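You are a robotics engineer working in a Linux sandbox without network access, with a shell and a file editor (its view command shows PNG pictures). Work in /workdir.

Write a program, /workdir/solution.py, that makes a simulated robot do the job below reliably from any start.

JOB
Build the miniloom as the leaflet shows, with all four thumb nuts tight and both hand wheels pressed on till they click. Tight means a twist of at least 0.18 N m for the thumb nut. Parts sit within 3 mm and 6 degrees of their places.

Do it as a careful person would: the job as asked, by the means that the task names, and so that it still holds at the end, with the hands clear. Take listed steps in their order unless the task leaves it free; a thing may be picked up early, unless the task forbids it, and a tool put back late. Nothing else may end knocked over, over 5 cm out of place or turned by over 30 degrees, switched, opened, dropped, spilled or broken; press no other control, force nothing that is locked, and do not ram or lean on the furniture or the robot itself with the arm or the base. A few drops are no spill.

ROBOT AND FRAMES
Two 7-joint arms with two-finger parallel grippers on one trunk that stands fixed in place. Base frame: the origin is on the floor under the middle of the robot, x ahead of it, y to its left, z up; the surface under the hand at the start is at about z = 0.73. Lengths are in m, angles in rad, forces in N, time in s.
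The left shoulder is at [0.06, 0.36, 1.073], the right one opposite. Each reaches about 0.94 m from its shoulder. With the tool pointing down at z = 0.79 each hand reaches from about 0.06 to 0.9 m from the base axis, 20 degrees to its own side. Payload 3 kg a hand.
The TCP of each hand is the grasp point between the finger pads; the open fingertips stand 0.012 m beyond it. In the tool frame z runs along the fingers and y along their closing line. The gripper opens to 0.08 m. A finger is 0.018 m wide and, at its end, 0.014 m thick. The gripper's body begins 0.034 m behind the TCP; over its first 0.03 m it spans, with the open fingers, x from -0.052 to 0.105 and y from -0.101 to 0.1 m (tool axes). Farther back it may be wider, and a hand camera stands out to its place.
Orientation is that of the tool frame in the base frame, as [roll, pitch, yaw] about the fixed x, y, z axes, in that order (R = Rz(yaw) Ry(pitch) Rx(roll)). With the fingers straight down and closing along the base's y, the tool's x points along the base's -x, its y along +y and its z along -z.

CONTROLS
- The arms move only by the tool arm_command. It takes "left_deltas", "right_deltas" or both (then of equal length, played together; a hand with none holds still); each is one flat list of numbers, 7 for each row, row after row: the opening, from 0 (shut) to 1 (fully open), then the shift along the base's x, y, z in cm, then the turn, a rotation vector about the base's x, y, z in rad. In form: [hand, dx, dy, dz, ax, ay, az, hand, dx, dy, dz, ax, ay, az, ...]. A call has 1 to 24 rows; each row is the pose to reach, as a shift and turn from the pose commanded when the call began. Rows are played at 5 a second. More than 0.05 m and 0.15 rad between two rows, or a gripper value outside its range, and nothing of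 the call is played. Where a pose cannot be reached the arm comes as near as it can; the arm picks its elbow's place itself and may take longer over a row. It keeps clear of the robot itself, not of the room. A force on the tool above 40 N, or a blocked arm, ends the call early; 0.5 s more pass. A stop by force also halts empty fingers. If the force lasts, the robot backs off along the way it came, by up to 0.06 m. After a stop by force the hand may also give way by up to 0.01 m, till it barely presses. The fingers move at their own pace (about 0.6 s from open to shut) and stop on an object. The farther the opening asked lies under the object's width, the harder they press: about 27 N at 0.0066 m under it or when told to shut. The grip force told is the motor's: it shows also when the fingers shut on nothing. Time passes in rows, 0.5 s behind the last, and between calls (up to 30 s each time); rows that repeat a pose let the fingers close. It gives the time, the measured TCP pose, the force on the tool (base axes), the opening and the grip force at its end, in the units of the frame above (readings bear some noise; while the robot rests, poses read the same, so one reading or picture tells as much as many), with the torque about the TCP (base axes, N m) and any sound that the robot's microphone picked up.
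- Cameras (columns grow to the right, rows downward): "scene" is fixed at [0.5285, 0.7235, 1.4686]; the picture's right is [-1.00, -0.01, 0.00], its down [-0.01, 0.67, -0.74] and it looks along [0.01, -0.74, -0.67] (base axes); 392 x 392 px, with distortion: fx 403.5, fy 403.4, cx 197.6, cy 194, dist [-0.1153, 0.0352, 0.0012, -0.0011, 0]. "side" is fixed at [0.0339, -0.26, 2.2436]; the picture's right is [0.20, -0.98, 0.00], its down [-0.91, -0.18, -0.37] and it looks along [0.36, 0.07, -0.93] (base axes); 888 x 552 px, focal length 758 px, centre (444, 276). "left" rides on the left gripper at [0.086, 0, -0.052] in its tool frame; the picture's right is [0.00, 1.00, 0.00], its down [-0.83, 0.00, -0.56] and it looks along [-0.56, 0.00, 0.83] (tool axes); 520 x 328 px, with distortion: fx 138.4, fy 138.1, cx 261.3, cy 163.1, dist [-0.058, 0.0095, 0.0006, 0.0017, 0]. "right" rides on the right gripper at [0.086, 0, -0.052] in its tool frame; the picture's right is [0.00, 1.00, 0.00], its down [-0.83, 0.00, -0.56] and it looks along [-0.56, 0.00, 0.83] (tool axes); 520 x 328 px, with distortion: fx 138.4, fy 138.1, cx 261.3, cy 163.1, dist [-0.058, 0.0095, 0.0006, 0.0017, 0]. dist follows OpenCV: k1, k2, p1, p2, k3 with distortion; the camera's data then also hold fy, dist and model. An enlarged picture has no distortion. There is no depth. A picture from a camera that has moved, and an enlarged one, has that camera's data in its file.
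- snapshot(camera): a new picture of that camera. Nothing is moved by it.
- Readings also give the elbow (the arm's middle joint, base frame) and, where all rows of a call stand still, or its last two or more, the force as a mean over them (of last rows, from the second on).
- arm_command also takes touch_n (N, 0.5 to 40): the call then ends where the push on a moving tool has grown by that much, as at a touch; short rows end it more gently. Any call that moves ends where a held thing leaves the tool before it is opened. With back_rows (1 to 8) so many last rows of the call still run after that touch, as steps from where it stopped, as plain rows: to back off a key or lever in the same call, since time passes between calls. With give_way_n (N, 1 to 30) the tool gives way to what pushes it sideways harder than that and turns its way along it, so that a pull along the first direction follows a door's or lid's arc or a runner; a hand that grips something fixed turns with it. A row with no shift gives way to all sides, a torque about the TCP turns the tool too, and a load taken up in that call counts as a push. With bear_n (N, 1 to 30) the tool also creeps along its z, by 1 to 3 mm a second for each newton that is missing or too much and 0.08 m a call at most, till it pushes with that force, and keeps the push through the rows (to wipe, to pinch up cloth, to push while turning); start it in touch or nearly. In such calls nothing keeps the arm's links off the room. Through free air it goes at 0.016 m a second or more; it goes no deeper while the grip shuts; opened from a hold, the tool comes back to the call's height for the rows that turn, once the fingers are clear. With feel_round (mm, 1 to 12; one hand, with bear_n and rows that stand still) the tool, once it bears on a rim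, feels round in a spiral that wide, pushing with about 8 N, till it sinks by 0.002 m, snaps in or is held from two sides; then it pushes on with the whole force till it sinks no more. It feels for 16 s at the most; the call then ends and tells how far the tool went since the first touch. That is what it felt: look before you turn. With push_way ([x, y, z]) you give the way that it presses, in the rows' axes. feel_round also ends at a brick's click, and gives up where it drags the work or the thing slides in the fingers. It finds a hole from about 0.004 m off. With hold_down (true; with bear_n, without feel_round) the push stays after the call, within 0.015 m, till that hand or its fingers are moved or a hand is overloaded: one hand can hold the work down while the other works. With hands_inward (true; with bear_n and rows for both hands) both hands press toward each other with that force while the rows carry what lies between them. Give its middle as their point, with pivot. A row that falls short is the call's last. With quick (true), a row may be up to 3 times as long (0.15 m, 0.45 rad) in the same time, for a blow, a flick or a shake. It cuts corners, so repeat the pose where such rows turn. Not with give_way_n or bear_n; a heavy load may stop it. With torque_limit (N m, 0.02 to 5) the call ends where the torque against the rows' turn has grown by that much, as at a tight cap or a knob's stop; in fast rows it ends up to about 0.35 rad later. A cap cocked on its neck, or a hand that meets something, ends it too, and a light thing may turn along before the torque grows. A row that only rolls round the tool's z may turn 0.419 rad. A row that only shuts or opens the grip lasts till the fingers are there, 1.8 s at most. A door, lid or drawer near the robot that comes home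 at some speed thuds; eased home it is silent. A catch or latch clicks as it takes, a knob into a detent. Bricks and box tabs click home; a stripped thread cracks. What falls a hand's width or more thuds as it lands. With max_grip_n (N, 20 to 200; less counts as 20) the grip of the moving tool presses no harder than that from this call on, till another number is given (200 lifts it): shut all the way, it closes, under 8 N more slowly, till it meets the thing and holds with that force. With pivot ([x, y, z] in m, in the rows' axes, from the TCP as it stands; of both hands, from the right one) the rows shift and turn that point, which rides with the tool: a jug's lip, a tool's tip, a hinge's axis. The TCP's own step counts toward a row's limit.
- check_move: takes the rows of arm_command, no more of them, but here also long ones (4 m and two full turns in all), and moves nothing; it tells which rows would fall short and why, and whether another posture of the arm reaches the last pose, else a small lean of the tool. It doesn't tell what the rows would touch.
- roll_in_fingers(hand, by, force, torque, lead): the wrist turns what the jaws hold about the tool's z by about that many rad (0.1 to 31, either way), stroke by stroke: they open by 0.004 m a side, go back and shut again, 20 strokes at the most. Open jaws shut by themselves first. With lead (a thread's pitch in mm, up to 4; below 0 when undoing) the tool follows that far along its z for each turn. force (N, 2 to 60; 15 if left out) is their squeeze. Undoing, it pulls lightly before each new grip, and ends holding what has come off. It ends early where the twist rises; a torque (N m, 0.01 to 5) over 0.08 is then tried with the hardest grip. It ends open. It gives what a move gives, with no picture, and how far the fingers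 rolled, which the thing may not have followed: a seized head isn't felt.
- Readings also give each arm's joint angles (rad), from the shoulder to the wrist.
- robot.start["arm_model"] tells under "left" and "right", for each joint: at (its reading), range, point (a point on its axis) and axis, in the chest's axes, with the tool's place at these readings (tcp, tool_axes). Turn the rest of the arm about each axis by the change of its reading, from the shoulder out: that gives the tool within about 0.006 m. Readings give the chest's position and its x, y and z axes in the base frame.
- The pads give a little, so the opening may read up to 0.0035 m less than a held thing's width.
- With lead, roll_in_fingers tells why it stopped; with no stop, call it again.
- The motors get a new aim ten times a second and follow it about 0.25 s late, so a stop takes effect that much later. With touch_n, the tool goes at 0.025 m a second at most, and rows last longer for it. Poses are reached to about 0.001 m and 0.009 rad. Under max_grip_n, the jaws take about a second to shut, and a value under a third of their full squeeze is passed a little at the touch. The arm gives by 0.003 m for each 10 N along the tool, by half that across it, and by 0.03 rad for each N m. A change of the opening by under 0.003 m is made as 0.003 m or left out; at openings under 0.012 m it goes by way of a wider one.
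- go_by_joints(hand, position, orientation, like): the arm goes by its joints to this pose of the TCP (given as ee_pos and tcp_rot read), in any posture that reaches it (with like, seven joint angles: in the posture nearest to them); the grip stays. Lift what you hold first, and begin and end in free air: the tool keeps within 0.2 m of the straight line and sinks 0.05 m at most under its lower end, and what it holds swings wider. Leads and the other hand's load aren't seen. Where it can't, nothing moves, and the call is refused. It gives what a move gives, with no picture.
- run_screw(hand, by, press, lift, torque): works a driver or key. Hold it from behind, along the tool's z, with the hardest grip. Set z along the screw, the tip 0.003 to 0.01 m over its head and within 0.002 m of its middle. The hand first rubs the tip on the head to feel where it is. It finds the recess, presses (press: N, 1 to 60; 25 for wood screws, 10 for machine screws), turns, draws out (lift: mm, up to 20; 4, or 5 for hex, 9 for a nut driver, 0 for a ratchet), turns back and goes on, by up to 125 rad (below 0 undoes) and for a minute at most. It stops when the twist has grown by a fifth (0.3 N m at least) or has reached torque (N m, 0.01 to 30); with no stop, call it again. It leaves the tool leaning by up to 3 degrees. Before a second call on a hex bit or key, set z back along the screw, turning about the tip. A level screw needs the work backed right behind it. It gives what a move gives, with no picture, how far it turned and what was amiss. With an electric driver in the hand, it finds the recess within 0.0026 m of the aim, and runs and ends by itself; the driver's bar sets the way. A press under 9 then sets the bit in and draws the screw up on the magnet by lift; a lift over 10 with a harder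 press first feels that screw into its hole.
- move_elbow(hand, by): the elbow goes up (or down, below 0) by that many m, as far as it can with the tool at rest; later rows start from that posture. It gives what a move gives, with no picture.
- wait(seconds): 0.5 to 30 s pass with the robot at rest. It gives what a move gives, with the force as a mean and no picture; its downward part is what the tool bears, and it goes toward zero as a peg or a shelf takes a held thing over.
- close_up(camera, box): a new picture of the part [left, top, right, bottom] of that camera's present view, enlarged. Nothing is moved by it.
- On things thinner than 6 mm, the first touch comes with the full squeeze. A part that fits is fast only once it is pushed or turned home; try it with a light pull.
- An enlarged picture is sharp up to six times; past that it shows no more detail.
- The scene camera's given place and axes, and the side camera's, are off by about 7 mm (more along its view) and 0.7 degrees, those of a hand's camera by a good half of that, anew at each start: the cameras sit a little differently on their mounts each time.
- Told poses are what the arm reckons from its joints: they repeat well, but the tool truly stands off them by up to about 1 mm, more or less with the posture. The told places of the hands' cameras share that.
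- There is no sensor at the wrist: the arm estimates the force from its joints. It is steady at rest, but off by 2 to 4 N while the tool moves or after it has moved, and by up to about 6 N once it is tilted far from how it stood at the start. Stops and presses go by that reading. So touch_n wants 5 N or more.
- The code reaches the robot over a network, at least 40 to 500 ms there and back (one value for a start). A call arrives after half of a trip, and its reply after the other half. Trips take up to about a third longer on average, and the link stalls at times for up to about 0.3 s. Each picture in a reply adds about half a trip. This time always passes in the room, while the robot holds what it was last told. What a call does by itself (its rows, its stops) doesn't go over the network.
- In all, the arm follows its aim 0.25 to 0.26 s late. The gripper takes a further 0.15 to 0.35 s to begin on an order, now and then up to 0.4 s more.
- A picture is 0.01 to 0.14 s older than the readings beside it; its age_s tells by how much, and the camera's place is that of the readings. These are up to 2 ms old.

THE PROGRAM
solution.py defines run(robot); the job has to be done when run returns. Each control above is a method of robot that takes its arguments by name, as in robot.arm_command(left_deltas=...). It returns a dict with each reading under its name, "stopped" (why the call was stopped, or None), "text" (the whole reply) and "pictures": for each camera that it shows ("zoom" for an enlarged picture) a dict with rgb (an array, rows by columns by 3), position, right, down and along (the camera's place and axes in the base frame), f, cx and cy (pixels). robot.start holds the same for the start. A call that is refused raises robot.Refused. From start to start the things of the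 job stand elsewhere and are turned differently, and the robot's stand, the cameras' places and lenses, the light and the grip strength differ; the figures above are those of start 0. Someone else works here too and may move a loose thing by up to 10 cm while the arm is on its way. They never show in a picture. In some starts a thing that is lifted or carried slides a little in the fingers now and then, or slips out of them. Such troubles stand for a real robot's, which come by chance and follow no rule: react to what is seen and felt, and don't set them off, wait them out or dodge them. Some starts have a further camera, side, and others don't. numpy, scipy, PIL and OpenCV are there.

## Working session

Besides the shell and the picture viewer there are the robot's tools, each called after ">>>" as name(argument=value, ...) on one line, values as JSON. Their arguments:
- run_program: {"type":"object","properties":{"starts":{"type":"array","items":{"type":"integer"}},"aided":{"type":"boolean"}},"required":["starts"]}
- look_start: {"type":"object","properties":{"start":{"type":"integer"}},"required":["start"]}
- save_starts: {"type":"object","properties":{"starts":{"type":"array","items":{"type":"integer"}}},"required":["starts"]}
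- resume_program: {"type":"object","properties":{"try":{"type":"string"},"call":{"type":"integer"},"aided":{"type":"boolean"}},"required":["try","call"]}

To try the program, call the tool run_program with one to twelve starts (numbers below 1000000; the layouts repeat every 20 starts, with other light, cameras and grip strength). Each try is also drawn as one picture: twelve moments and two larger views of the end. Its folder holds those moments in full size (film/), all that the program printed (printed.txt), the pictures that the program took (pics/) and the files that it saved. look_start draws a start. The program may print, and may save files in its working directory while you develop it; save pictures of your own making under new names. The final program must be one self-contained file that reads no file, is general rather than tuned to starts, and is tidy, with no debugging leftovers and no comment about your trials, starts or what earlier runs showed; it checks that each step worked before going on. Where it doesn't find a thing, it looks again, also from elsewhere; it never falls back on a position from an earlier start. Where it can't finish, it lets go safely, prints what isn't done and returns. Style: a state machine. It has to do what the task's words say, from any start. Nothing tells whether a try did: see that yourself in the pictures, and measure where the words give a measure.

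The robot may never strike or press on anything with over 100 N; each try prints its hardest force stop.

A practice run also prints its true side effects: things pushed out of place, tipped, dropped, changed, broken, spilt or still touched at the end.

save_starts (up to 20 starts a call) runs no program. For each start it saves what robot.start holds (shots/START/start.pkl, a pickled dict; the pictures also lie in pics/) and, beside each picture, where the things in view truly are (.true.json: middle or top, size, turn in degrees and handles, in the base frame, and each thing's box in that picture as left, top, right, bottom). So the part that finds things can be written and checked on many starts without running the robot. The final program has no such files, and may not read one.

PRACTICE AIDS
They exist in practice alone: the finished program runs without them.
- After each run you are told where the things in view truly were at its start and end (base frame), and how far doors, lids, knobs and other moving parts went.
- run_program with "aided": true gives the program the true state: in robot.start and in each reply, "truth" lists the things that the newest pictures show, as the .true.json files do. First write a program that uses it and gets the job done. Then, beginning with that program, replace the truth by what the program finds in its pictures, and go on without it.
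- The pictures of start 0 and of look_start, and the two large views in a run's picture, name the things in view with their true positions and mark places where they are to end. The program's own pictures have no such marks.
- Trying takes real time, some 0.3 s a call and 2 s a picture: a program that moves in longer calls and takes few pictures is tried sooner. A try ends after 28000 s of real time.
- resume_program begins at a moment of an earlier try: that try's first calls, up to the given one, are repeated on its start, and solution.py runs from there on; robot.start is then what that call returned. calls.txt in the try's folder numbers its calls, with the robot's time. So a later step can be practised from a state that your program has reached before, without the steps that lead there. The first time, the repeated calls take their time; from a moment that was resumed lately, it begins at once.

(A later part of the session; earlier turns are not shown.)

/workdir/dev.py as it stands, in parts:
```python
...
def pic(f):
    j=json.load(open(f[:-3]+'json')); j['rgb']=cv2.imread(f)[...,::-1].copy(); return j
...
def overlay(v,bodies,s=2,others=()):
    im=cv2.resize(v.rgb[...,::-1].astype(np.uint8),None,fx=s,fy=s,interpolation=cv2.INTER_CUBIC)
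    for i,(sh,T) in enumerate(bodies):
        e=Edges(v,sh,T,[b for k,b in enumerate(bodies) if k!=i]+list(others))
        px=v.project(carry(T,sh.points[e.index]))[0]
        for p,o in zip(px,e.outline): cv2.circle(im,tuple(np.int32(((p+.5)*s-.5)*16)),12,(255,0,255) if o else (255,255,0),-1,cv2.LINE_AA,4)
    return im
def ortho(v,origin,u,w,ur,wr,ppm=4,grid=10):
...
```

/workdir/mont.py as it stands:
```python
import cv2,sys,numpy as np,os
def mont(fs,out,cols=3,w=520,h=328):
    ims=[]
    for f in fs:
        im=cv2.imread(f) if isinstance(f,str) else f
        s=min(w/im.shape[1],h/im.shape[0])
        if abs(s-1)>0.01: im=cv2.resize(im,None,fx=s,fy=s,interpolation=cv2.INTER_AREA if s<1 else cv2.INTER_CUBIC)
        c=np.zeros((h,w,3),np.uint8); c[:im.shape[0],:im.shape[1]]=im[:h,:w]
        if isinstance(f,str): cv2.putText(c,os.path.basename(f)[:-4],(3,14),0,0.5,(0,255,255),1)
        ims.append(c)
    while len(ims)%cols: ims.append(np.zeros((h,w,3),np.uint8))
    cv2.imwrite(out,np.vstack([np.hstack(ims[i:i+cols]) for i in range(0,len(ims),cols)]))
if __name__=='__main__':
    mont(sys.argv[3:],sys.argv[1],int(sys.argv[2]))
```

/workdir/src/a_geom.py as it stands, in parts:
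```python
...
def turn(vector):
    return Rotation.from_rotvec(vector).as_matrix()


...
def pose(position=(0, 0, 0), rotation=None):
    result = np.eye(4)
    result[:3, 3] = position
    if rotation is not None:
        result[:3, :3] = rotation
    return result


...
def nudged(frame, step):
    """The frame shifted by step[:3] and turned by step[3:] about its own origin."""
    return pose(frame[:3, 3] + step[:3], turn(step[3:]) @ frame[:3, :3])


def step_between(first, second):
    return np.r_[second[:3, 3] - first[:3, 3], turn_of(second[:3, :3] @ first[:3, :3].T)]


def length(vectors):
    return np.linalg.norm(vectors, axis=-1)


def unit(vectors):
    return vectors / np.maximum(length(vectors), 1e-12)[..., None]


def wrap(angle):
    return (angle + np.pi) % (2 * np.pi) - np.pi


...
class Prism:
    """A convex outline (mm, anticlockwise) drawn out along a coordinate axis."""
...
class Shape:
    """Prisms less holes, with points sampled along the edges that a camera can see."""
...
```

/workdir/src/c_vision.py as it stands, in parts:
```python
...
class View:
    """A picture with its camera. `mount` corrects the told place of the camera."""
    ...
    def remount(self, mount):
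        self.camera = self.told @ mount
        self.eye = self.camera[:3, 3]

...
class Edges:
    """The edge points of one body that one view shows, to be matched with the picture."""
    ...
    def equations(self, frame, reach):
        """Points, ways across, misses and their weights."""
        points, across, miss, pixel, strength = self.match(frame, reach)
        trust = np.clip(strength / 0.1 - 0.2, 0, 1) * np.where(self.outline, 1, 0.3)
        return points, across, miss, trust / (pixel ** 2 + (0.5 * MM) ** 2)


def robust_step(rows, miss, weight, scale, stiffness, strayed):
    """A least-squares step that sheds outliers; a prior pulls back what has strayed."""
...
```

```bash
cd /workdir; cat > meas.py <<'E'
from dev import *
import pickle
def measure(build,dims,T,views,hands,mounts,free_mount,sig,reaches,others=(),dsig=5.,verbose=True):
    names=list(dims); d=np.array([dims[k] for k in names],float); d0=d.copy(); T0=T.copy()
    H=['left','right']; n=len(d)
    for reach in reaches:
        sh=build(**dict(zip(names,d)))
        D=[(build(**dict(zip(names,d+1e-4*np.eye(n)[i]))).points-sh.points)/1e-4 for i in range(n)]
        A=[];M=[];W=[]
        for v,h in zip(views,hands):
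            v.remount(mounts[h]); e=Edges(v,sh,T,others)
            if len(e.index)==0: continue
            P,g,m,w=e.equations(T,reach*MM)
            J=np.zeros((len(P),18+n)); J[:,:3]=g; J[:,3:6]=np.cross(P-T[:3,3],g)
            k=6+6*H.index(h); Rc=v.told[:3,:3]
            J[:,k:k+3]=-g@Rc; J[:,k+3:k+6]=-np.cross(P-v.eye,g)@Rc
            for i in range(n): J[:,18+i]=((D[i][e.index]@T[:3,:3].T)*g).sum(1)
            A.append(J);M.append(m);W.append(w)
        A,M,W=np.vstack(A),np.concatenate(M),np.concatenate(W)
        ms=[.003]*3+[.006]*3 if free_mount else [1e-7]*6
        S=1/np.r_[sig,ms,ms,[dsig]*n]**2
        st=np.r_[step_between(T0,T),*[step_between(np.eye(4),mounts[h])*free_mount for h in H],d-d0]
        x=robust_step(A,M,W*0.1,max(reach*MM*0.4,0.5*MM),S,st)
        T=nudged(T,x[:6]); d+=x[18:]
        for i,h in enumerate(H): mounts[h]=nudged(mounts[h],x[6+6*i:12+6*i])
    for v,h in zip(views,hands): v.remount(mounts[h])
    if verbose: print('med',round(np.median(np.abs(M))*1e3,3),'pose',np.round(T[:3,3]*1e3,2),np.round(np.degrees(step_between(T0,T)[3:]),2),{k:round(float(x),2) for k,x in zip(names,d)})
    return build(**dict(zip(names,d))),T
if __name__=='__main__':
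    fs=sorted(glob.glob('runs/006_start0/pics/*zoom.png'))[:10]
    views=[View(pic(f)) for f in fs]; hands=['right']*5+['left']*5
    mounts={'left':np.eye(4),'right':np.eye(4)}
    def base(L=130,W=110,mx=70,my=90,a=15,b=4.5,t=16): return Shape([box(L,W,(-t,0))],[box((i*mx-a,i*mx+a),(j*my-b,j*my+b),(-12,0)) for i in(1,-1) for j in (1,-1)])
    sh,T=measure(base,{},pose([.655,-.135,.746]),views,hands,mounts,1,[.01]*3+[1e-6,1e-6,.02],[8,8,6,4,3,2,2])
    sh,T=measure(base,dict(L=130,W=110,mx=70,my=90,a=15,b=4.5),T,views,hands,mounts,1,[.01]*3+[1e-6,1e-6,.02],[3,2,2,1.5,1.5,1.5])
    for h in mounts: s=step_between(np.eye(4),mounts[h]); print(h,np.round(s[:3]*1e3,2),np.round(np.degrees(s[3:]),2))
    pickle.dump(mounts,open('mounts0.pkl','wb'))
    for v,h in zip(views,hands): measure(lambda:sh,{},T,[v],[h],mounts,0,[.01]*3+[1e-6,1e-6,.02],[2,1.5,1.5])
    mont([overlay(v,[(sh,T)]) for v in views[1::3]],'pics/m1.png',3,520,328)
E
python3 meas.py
```

```text
med 0.251 pose [ 654.3  -134.21  749.84] [-0.   -0.    0.04] {}
med 0.126 pose [ 654.2  -134.08  750.52] [-0.   -0.    0.01] {'L': 129.76, 'W': 109.99, 'mx': 70.22, 'my': 90.18, 'a': 15.29, 'b': 5.36}
left [1.75 0.17 5.29] [-0.01 -0.18  0.25]
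right [-1.21  0.77 -1.97] [-0.25  0.29 -0.06]
med 0.058 pose [ 654.18 -134.06  750.62] [ 0.   -0.    0.03] {}
med 0.088 pose [ 654.2  -134.    750.29] [ 0.   -0.   -0.01] {}
med 0.029 pose [ 654.22 -133.86  750.76] [-0.    0.   -0.02] {}
med 0.07 pose [ 654.41 -133.95  750.54] [-0.   -0.   -0.05] {}
med 0.069 pose [ 654.12 -134.31  750.37] [ 0.    0.   -0.02] {}
med 0.058 pose [ 654.2  -134.15  750.62] [ 0.   -0.   -0.02] {}
med 0.05 pose [ 655.33 -134.17  750.65] [ 0.   -0.   -0.01] {}
med 0.05 pose [ 655.57 -134.12  750.63] [ 0.   -0.   -0.01] {}
med 0.066 pose [ 653.64 -135.32  750.41] [-0.   -0.   -0.08] {}
med 0.063 pose [ 654.09 -134.14  750.5 ] [-0.    0.   -0.01] {}
```

```bash
cd /workdir; python3 - <<'E'
from dev import *
import pickle
M=pickle.load(open('mounts0.pkl','rb'))
def V(run,n,h): return View(pic(f'runs/{run:03d}_start0/pics/{n:03d}_zoom.png'),M[h])
ims=[ortho(V(6,37,'right'),[.68,.037,.733+.1215],X,Z,(-130,130),(-10,154),3),
ortho(V(6,39,'right'),[.7095,.045,.9207],-X,Z,(-130,130),(-20,144),3),
ortho(V(6,43,'right'),[.71,.12-.012,.92],X,Z,(-130,130),(-20,144),3),
ortho(V(5,40,'right'),[.68,-.534,.732],X,Z,(-130,130),(-20,144),3),
ortho(V(5,27,'left'),[.68,.274,.732],X,Z,(-130,130),(-20,44),3),
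ortho(V(5,41,'right'),[.679,-.475,.743],turn(Z*np.radians(-11))@X,turn(Z*np.radians(-11))@Y,(-130,130),(-32,32),3)]
cv2.imwrite('pics/m1.png',np.vstack([np.hstack(ims[i:i+2]) for i in (0,2,4)]))
E
```

```text
(no output)
```

View /workdir/pics/m1.png

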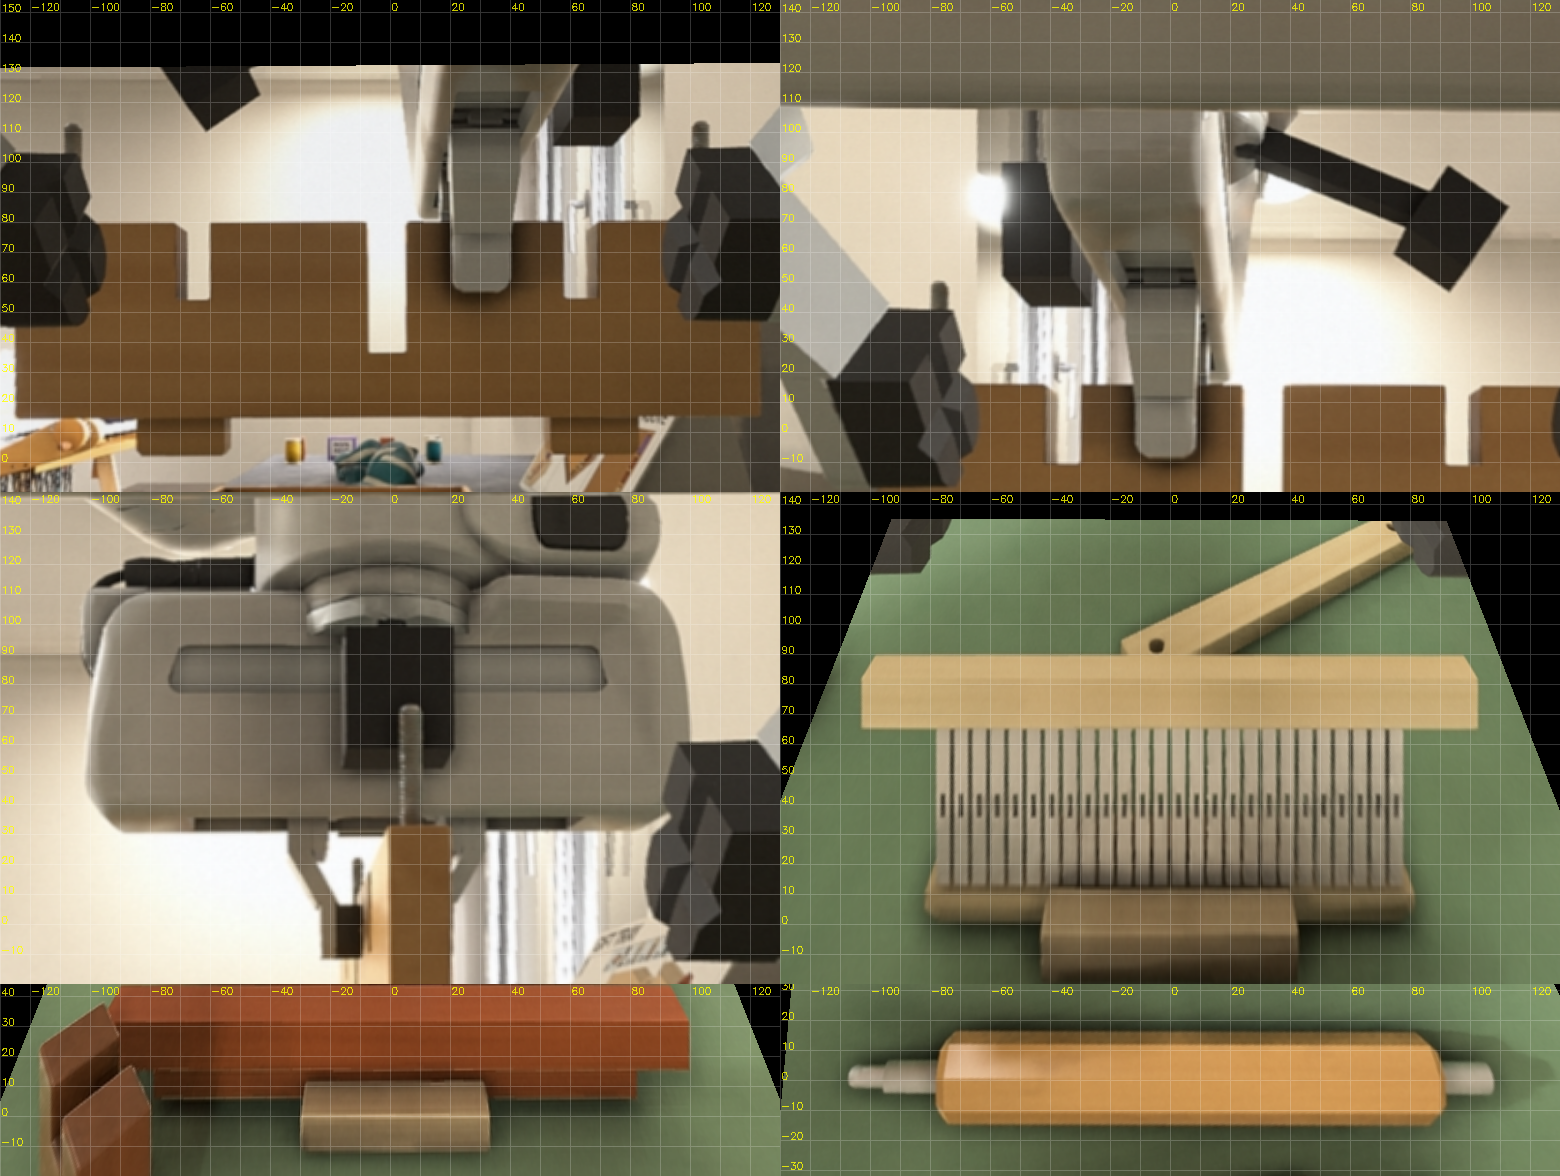

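```bash
cd /workdir; cat > m2.py <<'E'
from meas import *
M=pickle.load(open('mounts0.pkl','rb'))
def V(run,n,h): return View(pic(f'runs/{run:03d}_start0/pics/{n:03d}_zoom.png'),M[h])
ims=[]
def go(name,b,dims,T,spec,sig=[.002,.002,.0003,1e-6,1e-6,.02],show=(0,)):
    vs=[V(*s) for s in spec]; hs=[s[2] for s in spec]; print(name,end=' ')
    sh,T=measure(b,{},T,vs,hs,M,0,sig,[4,3,2],verbose=False)
    import inspect
    d={k:p.default for k,p in inspect.signature(b).parameters.items()}
    sh,T=measure(b,d,T,vs,hs,M,0,sig,[3,2.5,2,2,1.5,1.5,1,1])
    for i in show: ims.append(overlay(vs[i],[(sh,T)]))
L,R='left','right'
def frame(L=125,t=8,h=65,sx=65,sw=5.3,sd=40,mw=6.3,md=22,st=112,sh=100,sr=3,ten=14,tw=15):
    s=[box(mw,t,(0,md))]
    for i in (1,-1): s+=[box((i*mw,i*(sx-sw)),t,(0,h)),box((i*(sx-sw),i*(sx+sw)),t,(0,sd)),box((i*(sx+sw),i*L),t,(0,h)),rod(2,sr,h,sh,(i*st,0),12),box((i*70-tw,i*70+tw),5,(-ten,0))]
    return Shape(s)
go('frame',frame,{},pose([.68,-.315,.747]),[(5,45,R),(5,48,R),(5,52,R),(6,4,R)],show=(0,1))
go('frame',frame,{},pose([.68,.045,.747]),[(5,13,L),(5,22,L),(5,24,L)],show=())
go('frame',frame,{},pose([.68,.045,.747+.1225]),[(6,37,R),(6,38,R)],[.002,.0005,.002,.005,.01,.01],show=(0,))
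def keeper(L=125,w=8,hx=112,r=3.5,a=10.3,b=4.3): return Shape([box(L,w,(0,10))],[rod(2,r,0,10,(i*hx,0),16) for i in (1,-1)]+[box(a,b,(0,10))])
go('keeper',keeper,{},pose([.691,.092,.73],turn(Z*np.radians(3))),[(6,48,R),(6,52,R),(6,55,R)],show=())
def rail(L=105,w=12,hx=90,r=3.5): return Shape([box(L,w,(0,12))],[rod(2,r,0,12,(i*hx,0),16) for i in (1,-1)])
go('rail',rail,{},pose([.703,.141,.73],turn(Z*np.radians(1))),[(5,23,L),(5,24,L)],show=())
def beam(L=80,r=14,a=5,e1=98,e2=98,tip=113,tr=3.5): return Shape([rod(0,r,-L,L,facets=8,smooth=False),rod(0,a,-e1,e2,facets=16),rod(0,tr,e2,tip,facets=16)])
Rb=turn(Z*np.radians(169)); go('beam',beam,{},pose(np.array([.679,-.475,.743])-Rb@X*.0075,Rb),[(5,41,R),(5,45,R)],[.003,.002,.0003,1e-6,1e-6,.02])
Rb=turn(Z*np.radians(173)); go('beam',beam,{},pose(np.array([.703,.22,.743])-Rb@X*.0075,Rb),[(5,6,L),(5,23,L),(5,27,L),(5,18,L)],[.003,.002,.0003,1e-6,1e-6,.02],show=(1,))
def stre(L=98,t=6,d=16,l=81.5,b=25): return Shape([box(L,t,(-d,0)),box(l,t,(-b,-d))])
go('stretcher',stre,{},pose([.68,.268,.762]),[(5,27,L),(5,18,L),(5,5,L),(5,6,L),(5,23,L)],show=(0,1))
def hed(L=102,t=4,d=16,c=78,l=81,b0=70,b1=82,bt=4): return Shape([box(L,t,(-d,0)),box(c,1,(-b0,-d)),box(l,bt,(-b1,-b0))])
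go('heddle',hed,{},pose([.68,-.538,.814]),[(5,40,R),(5,41,R)],[.002,.001,.0003,1e-6,1e-6,.02])
def block(w=18,t=8,s=4.3,d=16,h=52): return Shape([box((s,w),t,(-h,0)),box((-s,-w),t,(-h,0)),box(s,t,(-h,-d)),box(10,4,(-61,-h))])
go('block',block,{},pose([.602,.313,.791],turn(Z*np.radians(44))),[(5,5,L),(5,18,L),(5,27,L),(5,6,L)],show=(0,))
def nut(r=13,h=3): return Shape([rod(2,r,0,12)],[rod(2,h,0,12,facets=12)])
go('nut',nut,{},pose([.473,-.066,.73]),[(5,12,L)])
def wheel(r=21,w=14,hr=13,hw=20): return Shape([rod(1,r,-w,0,facets=32),rod(1,hr,-hw,-w)])
go('wheel',wheel,{},pose([.5,.25,.761]),[(5,4,L),(5,11,L),(5,17,L)],show=(0,1))
def post(a=15,b=10,h=43): return Shape([box(a,b,(0,h))])
go('post',post,{},pose([.5,.26,.73]),[(5,4,L),(5,17,L)],show=())
def hold(a=18,b=12,h=12,c=10.3,d=4.3): return Shape([box(a,b,(0,h))],[box(c,d,(2,h))])
go('blockhold',hold,{},pose([.493,.045,.73]),[(5,10,L),(5,22,L)],[.005,.002,.0003,1e-6,1e-6,.02],show=())
def fh(a=100,b=19,h=17,c=15.3,d=5.3): return Shape([box(a,b,(0,h))],[box((i*70-c,i*70+c),d,(2,h)) for i in(1,-1)])
v=V(6,48,R); print([np.round(hit(v,p,2,.747)-[.68,.045,0],4) for p in((66,144),(464,145),(442,208),(89,208))])
def sh_(a=30,b0=6.3,b1=14,h=12): return Shape([box(a,(i*b0,i*b1),(0,h)) for i in (1,-1)])
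go('strhold',sh_,{},pose([.68,.268,.73]),[(5,27,L),(5,5,L),(5,6,L),(5,23,L)],show=())
def hh_(a=40,b0=4.3,b1=12,h=14): return Shape([box(a,(i*b0,i*b1),(0,h)) for i in (1,)])
go('hedhold',hh_,{},pose([.68,-.538,.73]),[(5,40,R),(5,45,R)],[.002,.0005,.0003,1e-6,1e-6,.02],show=())
mont(ims,'pics/m1.png',3,520,328)
E
python3 m2.py
```

```text
frame med 0.216 pose [ 679.25 -314.15  747.41] [-0.    0.    0.01] {'L': 124.89, 't': 7.61, 'h': 65.63, 'sx': 64.99, 'sw': 5.63, 'sd': 39.64, 'mw': 6.52, 'md': 21.71, 'st': 110.37, 'sh': 99.25, 'sr': 4.23, 'ten': 11.6, 'tw': 14.72}
frame med 0.298 pose [681.35  45.25 747.77] [-0.   0.   0.2] {'L': 124.61, 't': 7.86, 'h': 65.68, 'sx': 64.98, 'sw': 5.66, 'sd': 40.18, 'mw': 6.45, 'md': 21.58, 'st': 108.85, 'sh': 99.2, 'sr': 3.02, 'ten': 11.88, 'tw': 15.11}
frame med 0.097 pose [678.9   45.18 869.58] [ 0.   -0.02 -0.05] {'L': 124.21, 't': 8.25, 'h': 65.24, 'sx': 64.88, 'sw': 5.9, 'sd': 39.49, 'mw': 6.71, 'md': 21.65, 'st': 112.22, 'sh': 100.12, 'sr': 1.48, 'ten': 12.88, 'tw': 14.92}
keeper med 0.233 pose [689.6   93.43 730.29] [-0.    0.   -0.01] {'L': 125.3, 'w': 7.9, 'hx': 108.54, 'r': 3.59, 'a': 10.39, 'b': 4.41}
rail med 0.096 pose [704.41 140.42 729.97] [-0.   -0.    0.06] {'L': 105.2, 'w': 11.42, 'hx': 90.51, 'r': 4.04}
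beam med 0.195 pose [ 683.75 -474.79  743.21] [0. 0. 0.] {'L': 79.5, 'r': 14.19, 'a': 4.99, 'e1': 99.99, 'e2': 98.94, 'tip': 110.78, 'tr': 3.18}
beam med 0.275 pose [709.73 219.   743.75] [ 0.    0.   -0.01] {'L': 79.96, 'r': 14.1, 'a': 5.01, 'e1': 99.98, 'e2': 99.18, 'tip': 110.93, 'tr': 3.18}
stretcher med 0.425 pose [680.88 268.09 762.74] [-0.    0.   -0.03] {'L': 98.94, 't': 6.12, 'd': 15.7, 'l': 81.28, 'b': 24.3}
heddle med 0.101 pose [ 679.71 -537.73  814.14] [-0.  0.  0.] {'L': 102.48, 't': 4.26, 'd': 16.37, 'c': 79.14, 'l': 81.37, 'b0': 70.88, 'b1': 80.93, 'bt': 3.83}
block med 0.165 pose [602.38 313.72 791.4 ] [0.   0.   0.04] {'w': 17.83, 't': 7.8, 's': 4.64, 'd': 14.14, 'h': 50.91}
nut med 0.06 pose [472.51 -66.24 729.99] [0. 0. 0.] {'r': 12.46, 'h': 3.47}
wheel med 0.22 pose [499.75 250.78 761.46] [-0.   -0.    0.09] {'r': 21.1, 'w': 14.07, 'hr': 12.41, 'hw': 19.68}
post med 0.124 pose [499.59 260.66 729.99] [-0.   -0.    0.13] {'a': 14.88, 'b': 9.78, 'h': 42.18}
blockhold med 0.258 pose [491.91  41.71 730.02] [ 0.   -0.   -0.03] {'a': 18.1, 'b': 14.35, 'h': 13.17, 'c': 10.62, 'd': 4.5}
[array([ 0.0977, -0.0148,  0.747 ]), array([-0.1004, -0.0144,  0.747 ]), array([-0.1012,  0.0164,  0.747 ]), array([0.0975, 0.0162, 0.747 ])]
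strhold med 0.192 pose [681.42 268.4  730.24] [0.   0.   0.42] {'a': 29.83, 'b0': 5.57, 'b1': 14.91, 'h': 13.52}
hedhold med 0.39 pose [ 679.61 -537.95  730.02] [-0.    0.    0.06] {'a': 40.49, 'b0': 5.68, 'b1': 12.22, 'h': 15.94}
```

View /workdir/pics/m1.png

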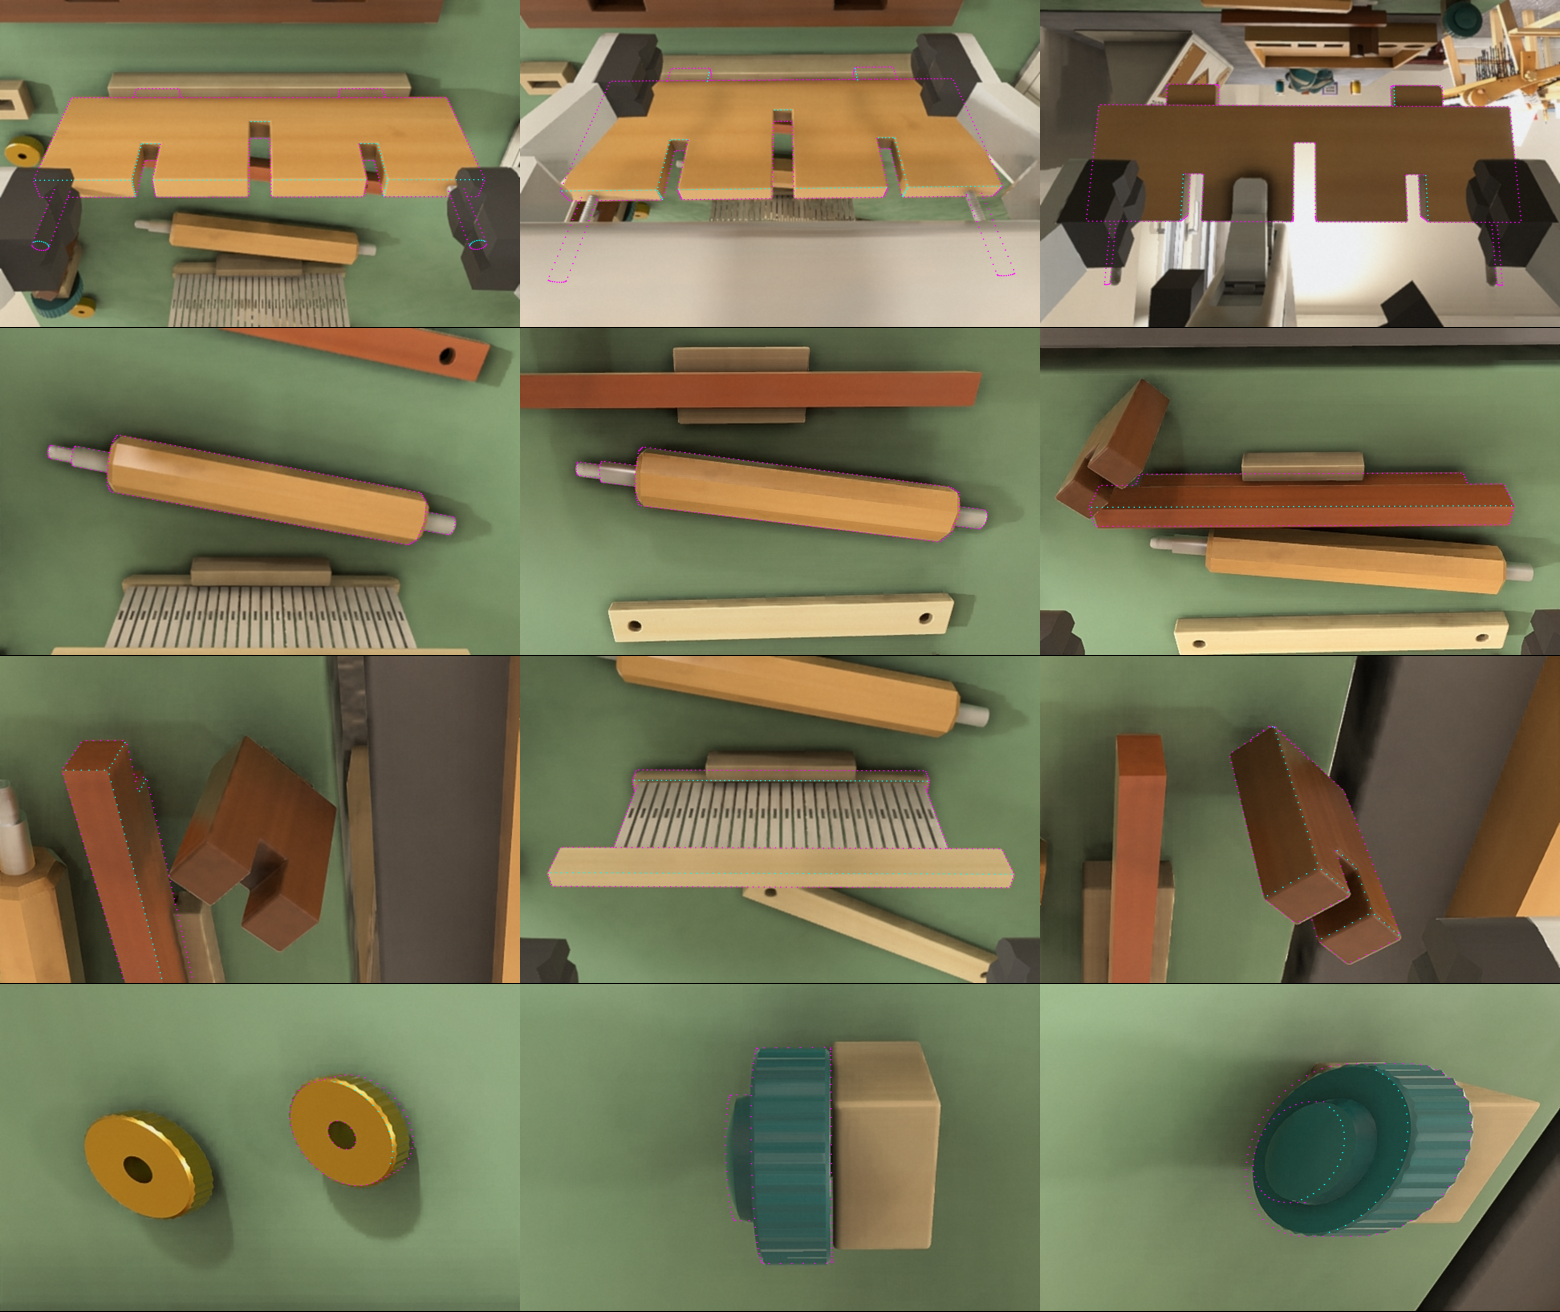

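```bash
cd /workdir
cat > build.sh <<'E'
#!/bin/bash
cd /workdir; cat src/*.py "$@" > solution.py; python3 -m py_compile solution.py
E
chmod +x build.sh
cat > src/b_kit.py <<'E'


# ---------------------------------------------------------------- the kit (sizes in mm)
# A part's own x runs along it and its own z points up as it is fitted.
# The loom's frame has its origin in the middle of the base plate's top.

TABLE_Z = 0.73
PLATE = 20
BOTH = (1, -1)


def at(x, y, z, degrees=0):
    return pose(np.array([x, y, z]) * MM, turn(Z * np.radians(degrees)))


def side_frame_shape():
    solids = [box(6.5, 8, (0, 22))]
    for s in BOTH:
        solids += [box((s * 6.5, s * 59.5), 8, (0, 65)), box((s * 59.5, s * 70.5), 8, (0, 39.7)),
                   box((s * 70.5, s * 125), 8, (0, 65)), box((s * 55, s * 85), 5, (-14, 0)),
                   rod(2, 3, 65, 100, (s * 108, 0), 12)]
    return Shape(solids)


SHAPES = {
    'base': Shape([box(130, 110, (-PLATE, 0))],
                  [box((s * 54.7, s * 85.3), (t * 84.7, t * 95.3), (-15, 0)) for s in BOTH for t in BOTH]),
    'frame': side_frame_shape(),
    'stretcher': Shape([box(98, 6, (-16, 0)), box(81.3, 6, (-24, -16)), box(25, 6, (-30, -24))]),
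    'beam': Shape([rod(0, 14.07, -79.7, 79.7, facets=8, smooth=False), rod(0, 5, -100, 99, facets=12),
                   rod(0, 3.2, 99, 111, facets=12)]),
    'keeper': Shape([box(125, 8, 5)], [rod(2, 3.6, -5, 5, (s * 108, 0), 16) for s in BOTH] + [box(10.4, 4.4, 5)]),
    'rail': Shape([box(105, 12, 6)], [rod(2, 3.8, -6, 6, (s * 90, 0), 16) for s in BOTH]),
    'nut': Shape([rod(2, 12.8, -6, 6)], [rod(2, 3.4, -6, 6, facets=16)]),
    'wheel': Shape([rod(0, 21, -7, 7, facets=32), rod(0, 12.4, 7, 13)]),
    'block': Shape([box((s * 4.6, s * 18), 8, (0, 52)) for s in BOTH] + [box(4.6, 8, (0, 38)), box(10, 4, (-9, 0))]),
    'heddle': Shape([box(102, 4, (-16, 0)), box(79, 1, (-70, -16)), box(81, 4, (-82, -70))]),
    'frame rest': Shape([box(99.5, 15.3, (0, 17))], [box((s * 54.7, s * 85.3), 5.3, (2, 17)) for s in BOTH]),
    'block rest': Shape([box(18, 12.3, (0, 13))], [box(10.5, 4.5, (2, 13))]),
    'wheel rest': Shape([box(15, 10, (0, 42))]),
    'stretcher rest': Shape([box(30, (s * 6.3, s * 15), (0, 14)) for s in BOTH]),
    'heddle rest': Shape([box(40, (s * 4.4, s * 12.4), (0, 16)) for s in BOTH]),
}

# The kit's rests, and the parts that come standing in them, round the base plate.
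RESTS = [('stretcher rest', at(25, 403, -PLATE)), ('heddle rest', at(25, -403, -PLATE))]
RESTS += [rest for s in BOTH for rest in (('frame rest', at(25, s * 180, -PLATE)),
                                          ('block rest', at(-163, s * 177, -PLATE)),
                                          ('wheel rest', at(-155, s * 375 + 20.5, -PLATE)))]
RESTING = [('heddle', at(25, -403, 64))]
RESTING += [part for s in BOTH for part in (('frame', at(25, s * 180, -3)), ('wheel', at(-155, s * 375 + 3, 11, -90)))]

# ---------------------------------------------------------------- the hand (tool frame, mm)

DOWN = np.diag([-1.0, 1.0, -1.0])
FULL_OPENING = 0.08
PALM = [Prism([(-34, -20), (-34, 20), (-95, 32), (-125, 32), (-125, -32), (-95, -32)], 1, -102, 102),
        box((-53, -20), 18, (-90, -47)),
        Prism([(-49, 91), (-75, 109), (-125, 25), (-90, 25), (-60, 70)], 1, -17, 17),
        rod(2, 62, -270, -125, facets=8)]


def finger_prisms(opening, grow=0.0):
    """Both fingers at an opening (m), fattened by `grow` mm all round."""
    inner, prisms = opening / MM / 2, []
    for s in BOTH:
        outline = [(inner - grow, 12 + grow), (inner - grow, -34), (inner + 27 + grow, -34),
                   (inner + 27 + grow, -24), (inner + 14 + grow, 12 + grow)]
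        prisms.append(Prism([(s * y, z) for y, z in outline[::s]], 0, -9.5 - grow, 9.5 + grow))
    return prisms
E
cat > src/d_arm.py <<'E'


# ---------------------------------------------------------------- the arms

SHOULDERS = {'left': np.array([0.06, 0.36, 1.073]), 'right': np.array([0.06, -0.36, 1.073])}
SIDES = {'left': 1, 'right': -1}
PARKED = {'left': pose((0.32, 0.70, 1.12), DOWN), 'right': pose((0.42, -0.56, 1.14), DOWN)}
WRIST_MIDDLE = -0.785


def lean_and_yaw(hand, frame):
    """Splits a tool pose into a lean and a yaw, the yaw counted the way the wrist can go."""
    along = frame[:3, 2]
    lean = unit(np.cross(-Z, along)) * np.arccos(np.clip(-along[2], -1, 1))
    level = turn(-lean) @ frame[:3, :3] @ DOWN
    out = frame[:3, 3] - 0.207 * along - SHOULDERS[hand]
    middle = np.arctan2(out[1], out[0]) + SIDES[hand] * WRIST_MIDDLE
    return lean, middle + wrap(np.arctan2(level[1, 0], level[0, 0]) - middle)


def between(hand, first, second, stride, swing=0.13):
    """Poses from the first (left out) to the second in even steps."""
    (lean0, yaw0), (lean1, yaw1) = lean_and_yaw(hand, first), lean_and_yaw(hand, second)
    if abs(wrap(yaw1 - yaw0)) < 0.3:
        yaw1 = yaw0 + wrap(yaw1 - yaw0)
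    shift = second[:3, 3] - first[:3, 3]
    count = int(np.ceil(max(length(shift) / stride, np.hypot(length(lean1 - lean0), yaw1 - yaw0) / swing, 1e-3)))
    return [pose(first[:3, 3] + share * shift,
                 turn(lean0 + share * (lean1 - lean0)) @ turn(Z * (yaw0 + share * (yaw1 - yaw0))) @ DOWN)
            for share in np.arange(1, count + 1) / count]
E
cat > x_survey.py <<'E'

import pickle,time
class A0:
    def __init__(s,robot,hand):
        s.r,s.h=robot,hand; s.take(robot.start); s.aim=s.T; s.g=1.
    def take(s,r):
        s.last=r; s.T=pose(r[s.h+'_ee_pos'],Rotation.from_euler('xyz',r[s.h+'_tcp_rot']).as_matrix())
    def move(s,T,hold=1,stride=.045,**kw):
        P=between(s.h,s.aim,T,stride)+[T]*hold
        for i in range(0,len(P),20):
            rows=[]
            for p in P[i:i+20]:
                d=step_between(s.aim,p); rows+=[s.g,*(d[:3]*100),*d[3:]]
            s.take(s.r.arm_command(**{s.h+'_deltas':[float(x) for x in rows]},**kw)); s.aim=p
            e=step_between(p,s.T)
            if s.last['stopped'] or length(e[:3])>.006: print('STOP',s.h,s.last['stopped'],e); s.aim=s.T
        return np.round(e*1e3,1)
def run(robot):
    L,R=A0(robot,'left'),A0(robot,'right')
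    c=np.mean([t['centre'] for t in robot.start['truth'] if t['name']=='side frame'],0); C=np.array([c[0]-.025,c[1],.75])
    out={'C':C,'truth':robot.start['truth'],'cal':[],'survey':[]}
    def cam(a,p,Rt): return a.move(pose(p-Rt@np.array([.086,0,-.052]),Rt))
    def shot(a,key,box):
        r=robot.close_up(camera=a.h,box=box); out[key].append((a.h,r['pictures']['zoom'],a.T)); out['truth']=out['truth']+r['truth']
    L.move(PARKED['left']); R.move(pose((.52,-.06,1.14),DOWN))
    out['first']=robot.snapshot(camera='right')['pictures']['right']
    for a,ys in((R,(-.03,-.27,-.5)),(L,(.42,.2))):
        s=SIDES[a.h]
        for yaw,tilt in ((-1.4*s,0),(0,.3),(0,-.3),(.9*s,0)):
            Q=turn(Z*yaw)@turn(Y*tilt)
            cam(a,C+Q@np.array([-.06,0,.25]),Q@DOWN); shot(a,'cal',[120,0,400,176])
        for k,y in enumerate(ys):
            for x in (-.13,.07)[::1-2*(k%2)]:
                cam(a,C+[x,y+(.04 if x>0 else -.04),.34],DOWN); shot(a,'survey',[120,0,400,176])
        a.move(PARKED[a.h])
    pickle.dump(out,open('survey.pkl','wb'))
E
./build.sh x_survey.py
```

```text
(no output)
```

>>> run_program(starts=[3,18,11,7], aided=true)

```text
start 3: the program ran to its end; ended at 54 s after 41 calls; force stops 0; side effects: none; picture: runs/007_start3/film.png
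truly, at the start (base frame, m): side frame middle [0.43, 0.245, 0.79], turned -90.0 degrees; keeper strip middle [0.423, 0.294, 0.735], turned -88.0 degrees; cross rail middle [0.42, 0.349, 0.736], turned 2.0 degrees; loom beam middle [0.524, 0.418, 0.743], turned -87.0 degrees; heddle block middle [0.229, 0.077, 0.76], turned -54.0 degrees; side frame middle [0.43, -0.115, 0.79], turned -90.0 degrees; keeper strip middle [0.389, -0.168, 0.735], turned -91.0 degrees; cross rail middle [0.383, -0.217, 0.736], turned -7.0 degrees; loom beam middle [0.524, -0.287, 0.743], turned -90.0 degrees; heddle block middle [0.245, -0.237, 0.76], turned -139.0 degrees; stretcher middle [0.43, 0.468, 0.747], turned 0.0 degrees; small heddle middle [0.43, -0.338, 0.773], turned 0.0 degrees; thumb nut middle [0.226, 0.2, 0.736], turned 171.0 degrees; thumb nut middle [0.26, 0.314, 0.736], turned 122.0 degrees; hand wheel middle [0.25, 0.44, 0.761], turned 90.0 degrees; thumb nut middle [0.326, -0.284, 0.736], turned 105.0 degrees
truly, at the end (base frame, m): side frame middle [0.43, 0.245, 0.79], turned -90.0 degrees; keeper strip middle [0.423, 0.294, 0.735], turned -88.0 degrees; cross rail middle [0.42, 0.349, 0.736], turned 2.0 degrees; loom beam middle [0.524, 0.418, 0.743], turned -87.0 degrees; heddle block middle [0.229, 0.077, 0.76], turned -54.0 degrees; side frame middle [0.43, -0.115, 0.79], turned -90.0 degrees; keeper strip middle [0.389, -0.168, 0.735], turned -91.0 degrees; cross rail middle [0.383, -0.217, 0.736], turned -7.0 degrees; loom beam middle [0.524, -0.287, 0.743], turned -90.0 degrees; heddle block middle [0.245, -0.237, 0.76], turned -139.0 degrees; stretcher middle [0.43, 0.468, 0.747], turned 0.0 degrees; small heddle middle [0.43, -0.338, 0.773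], turned 0.0 degrees; thumb nut middle [0.226, 0.2, 0.736], turned 171.0 degrees; thumb nut middle [0.26, 0.314, 0.736], turned 122.0 degrees; hand wheel middle [0.25, 0.44, 0.761], turned 90.0 degrees; thumb nut middle [0.326, -0.284, 0.736], turned 105.0 degrees

start 18: the program ran to its end; ended at 63 s after 41 calls; force stops 0; side effects: none; picture: runs/007_start18/film.png
truly, at the start (base frame, m): side frame middle [0.68, 0.145, 0.79], turned -90.0 degrees; keeper strip middle [0.707, 0.204, 0.735], turned -92.0 degrees; cross rail middle [0.718, 0.11, 0.736], turned -179.0 degrees; loom beam middle [0.617, 0.261, 0.743], turned -84.0 degrees; heddle block middle [0.47, -0.048, 0.76], turned 155.0 degrees; side frame middle [0.68, -0.215, 0.79], turned -90.0 degrees; keeper strip middle [0.656, -0.276, 0.735], turned -88.0 degrees; cross rail middle [0.68, -0.318, 0.736], turned 0.0 degrees; loom beam middle [0.659, -0.366, 0.743], turned -92.0 degrees; heddle block middle [0.597, -0.58, 0.76], turned 76.0 degrees; stretcher middle [0.699, 0.412, 0.745], turned -5.0 degrees; small heddle middle [0.68, -0.438, 0.773], turned 0.0 degrees; thumb nut middle [0.479, 0.081, 0.736], turned 47.0 degrees; thumb nut middle [0.623, 0.33, 0.736], turned -48.0 degrees; hand wheel middle [0.5, 0.34, 0.761], turned 90.0 degrees; thumb nut middle [0.679, -0.494, 0.736], turned 144.0 degrees
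truly, at the end (base frame, m): side frame middle [0.68, 0.145, 0.79], turned -90.0 degrees; keeper strip middle [0.707, 0.204, 0.735], turned -92.0 degrees; cross rail middle [0.718, 0.11, 0.736], turned -179.0 degrees; loom beam middle [0.617, 0.261, 0.743], turned -84.0 degrees; heddle block middle [0.47, -0.048, 0.76], turned 155.0 degrees; side frame middle [0.68, -0.215, 0.79], turned -90.0 degrees; keeper strip middle [0.656, -0.276, 0.735], turned -88.0 degrees; cross rail middle [0.68, -0.318, 0.736], turned 0.0 degrees; loom beam middle [0.659, -0.366, 0.743], turned -92.0 degrees; heddle block middle [0.597, -0.58, 0.76], turned 76.0 degrees; stretcher middle [0.699, 0.412, 0.745], turned -5.0 degrees; small heddle middle [0.68, -0.438, 0.773], turned 0.0 degrees; thumb nut middle [0.479, 0.081, 0.736], turned 47.0 degrees; thumb nut middle [0.623, 0.33, 0.736], turned -48.0 degrees; hand wheel middle [0.5, 0.34, 0.761], turned 90.0 degrees; thumb nut middle [0.679, -0.494, 0.736], turned 144.0 degrees
STOP right None [-0.00582575  0.0013      0.00165985 -0.02277708 -0.01693405  0.07313182]
STOP right None [-3.27000000e-02 -1.40000000e-02 -9.00000000e-04  5.92653465e-04
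  4.71945934e-07  1.59265354e-03]
STOP left None [-0.02715175 -0.0075      0.0051269  -0.11272778 -0.09554217 -0.4413614 ]

start 11: the program ran to its end; ended at 65 s after 42 calls; force stops 0; side effects: none; picture: runs/007_start11/film.png
truly, at the start (base frame, m): side frame middle [0.68, 0.095, 0.79], turned -90.0 degrees; keeper strip middle [0.672, 0.148, 0.735], turned -88.0 degrees; cross rail middle [0.698, 0.194, 0.736], turned 0.0 degrees; loom beam middle [0.692, 0.267, 0.743], turned -88.0 degrees; heddle block middle [0.45, 0.378, 0.76], turned -12.0 degrees; side frame middle [0.68, -0.265, 0.79], turned -90.0 degrees; keeper strip middle [0.661, -0.311, 0.735], turned -94.0 degrees; cross rail middle [0.679, -0.357, 0.736], turned 0.0 degrees; loom beam middle [0.625, -0.4, 0.743], turned -90.0 degrees; heddle block middle [0.465, -0.179, 0.76], turned -48.0 degrees; stretcher middle [0.619, 0.359, 0.745], turned -159.0 degrees; small heddle middle [0.68, -0.488, 0.773], turned 0.0 degrees; thumb nut middle [0.479, -0.052, 0.736], turned 163.0 degrees; thumb nut middle [0.51, 0.21, 0.736], turned 45.0 degrees; hand wheel middle [0.5, 0.29, 0.761], turned 90.0 degrees; thumb nut middle [0.485, 0.041, 0.736], turned 14.0 degrees
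truly, at the end (base frame, m): side frame middle [0.68, 0.095, 0.79], turned -90.0 degrees; keeper strip middle [0.672, 0.148, 0.735], turned -88.0 degrees; cross rail middle [0.698, 0.194, 0.736], turned 0.0 degrees; loom beam middle [0.692, 0.267, 0.743], turned -88.0 degrees; heddle block middle [0.45, 0.378, 0.76], turned -12.0 degrees; side frame middle [0.68, -0.265, 0.79], turned -90.0 degrees; keeper strip middle [0.661, -0.311, 0.735], turned -94.0 degrees; cross rail middle [0.679, -0.357, 0.736], turned 0.0 degrees; loom beam middle [0.625, -0.4, 0.743], turned -90.0 degrees; heddle block middle [0.465, -0.179, 0.76], turned -48.0 degrees; stretcher middle [0.619, 0.359, 0.745], turned -159.0 degrees; small heddle middle [0.68, -0.488, 0.773], turned 0.0 degrees; thumb nut middle [0.479, -0.052, 0.736], turned 163.0 degrees; thumb nut middle [0.51, 0.21, 0.736], turned 45.0 degrees; hand wheel middle [0.5, 0.29, 0.761], turned 90.0 degrees; thumb nut middle [0.485, 0.041, 0.736], turned 14.0 degrees
STOP right None [-1.59000000e-02 -6.00000000e-03 -1.00000000e-04  1.58905869e-03
  2.00285835e-03  3.59105898e-03]
STOP left None [-0.04645175 -0.014       0.0092269  -0.17250246 -0.1635742  -0.79403121]

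start 7: the program ran to its end; ended at 65 s after 41 calls; force stops 0; side effects: none; picture: runs/007_start7/film.png
truly, at the start (base frame, m): side frame middle [0.43, 0.145, 0.79], turned -90.0 degrees; keeper strip middle [0.508, 0.194, 0.735], turned 92.0 degrees; cross rail middle [0.434, 0.257, 0.736], turned 4.0 degrees; loom beam middle [0.469, 0.327, 0.743], turned -78.0 degrees; heddle block middle [0.25, 0.292, 0.76], turned -166.0 degrees; side frame middle [0.43, -0.215, 0.79], turned -90.0 degrees; keeper strip middle [0.4, -0.265, 0.735], turned -87.0 degrees; cross rail middle [0.413, -0.536, 0.736], turned 164.0 degrees; loom beam middle [0.438, -0.385, 0.743], turned -91.0 degrees; heddle block middle [0.393, -0.324, 0.76], turned 170.0 degrees; stretcher middle [0.473, 0.394, 0.745], turned 2.0 degrees; small heddle middle [0.43, -0.438, 0.773], turned 0.0 degrees; thumb nut middle [0.23, 0.075, 0.736], turned 68.0 degrees; thumb nut middle [0.305, 0.104, 0.736], turned -80.0 degrees; hand wheel middle [0.25, 0.34, 0.761], turned 90.0 degrees; thumb nut middle [0.215, -0.219, 0.736], turned 29.0 degrees
truly, at the end (base frame, m): side frame middle [0.43, 0.145, 0.79], turned -90.0 degrees; keeper strip middle [0.508, 0.194, 0.735], turned 92.0 degrees; cross rail middle [0.434, 0.257, 0.736], turned 4.0 degrees; loom beam middle [0.469, 0.327, 0.743], turned -78.0 degrees; heddle block middle [0.25, 0.292, 0.76], turned -166.0 degrees; side frame middle [0.43, -0.215, 0.79], turned -90.0 degrees; keeper strip middle [0.4, -0.265, 0.735], turned -87.0 degrees; cross rail middle [0.413, -0.536, 0.736], turned 164.0 degrees; loom beam middle [0.438, -0.385, 0.743], turned -91.0 degrees; heddle block middle [0.393, -0.324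, 0.76], turned 170.0 degrees; stretcher middle [0.473, 0.394, 0.745], turned 2.0 degrees; small heddle middle [0.43, -0.438, 0.773], turned 0.0 degrees; thumb nut middle [0.23, 0.075, 0.736], turned 68.0 degrees; thumb nut middle [0.305, 0.104, 0.736], turned -80.0 degrees; hand wheel middle [0.25, 0.34, 0.761], turned 90.0 degrees; thumb nut middle [0.215, -0.219, 0.736], turned 29.0 degrees
```

```bash
cd /workdir; ls runs/*; df -h . | tail -1
```

```text
runs/002_start1:
pics

runs/003_start0:
calls.txt
film
film.png
pics
printed.txt
solution.py

runs/004_start0:
calls.txt
film
film.png
pics
printed.txt
solution.py

runs/005_start0:
calls.txt
film
film.png
pics
printed.txt
solution.py

runs/006_start0:
calls.txt
film
film.png
pics
printed.txt
solution.py

runs/007_start11:
calls.txt
film
film.png
pics
printed.txt
solution.py
survey.pkl

runs/007_start18:
calls.txt
film
film.png
pics
printed.txt
solution.py
survey.pkl

runs/007_start3:
calls.txt
film
film.png
pics
printed.txt
solution.py
survey.pkl

runs/007_start7:
calls.txt
film
film.png
pics
printed.txt
solution.py
survey.pkl
/dev/vda        252G  1.6G   80G   2% /
```

```bash
cd /workdir; python3 - <<'E'
from dev import *
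import pickle
d=pickle.load(open('runs/007_start18/survey.pkl','rb'));e=pickle.load(open('runs/007_start11/survey.pkl','rb'))
mont([d['first']['rgb'][...,::-1]]+[p['rgb'][...,::-1] for h,p,T in d['survey'][3:]]+[e['survey'][6][1]['rgb'][...,::-1]],'pics/m1.png',3)
E
```

```text
(no output)
```

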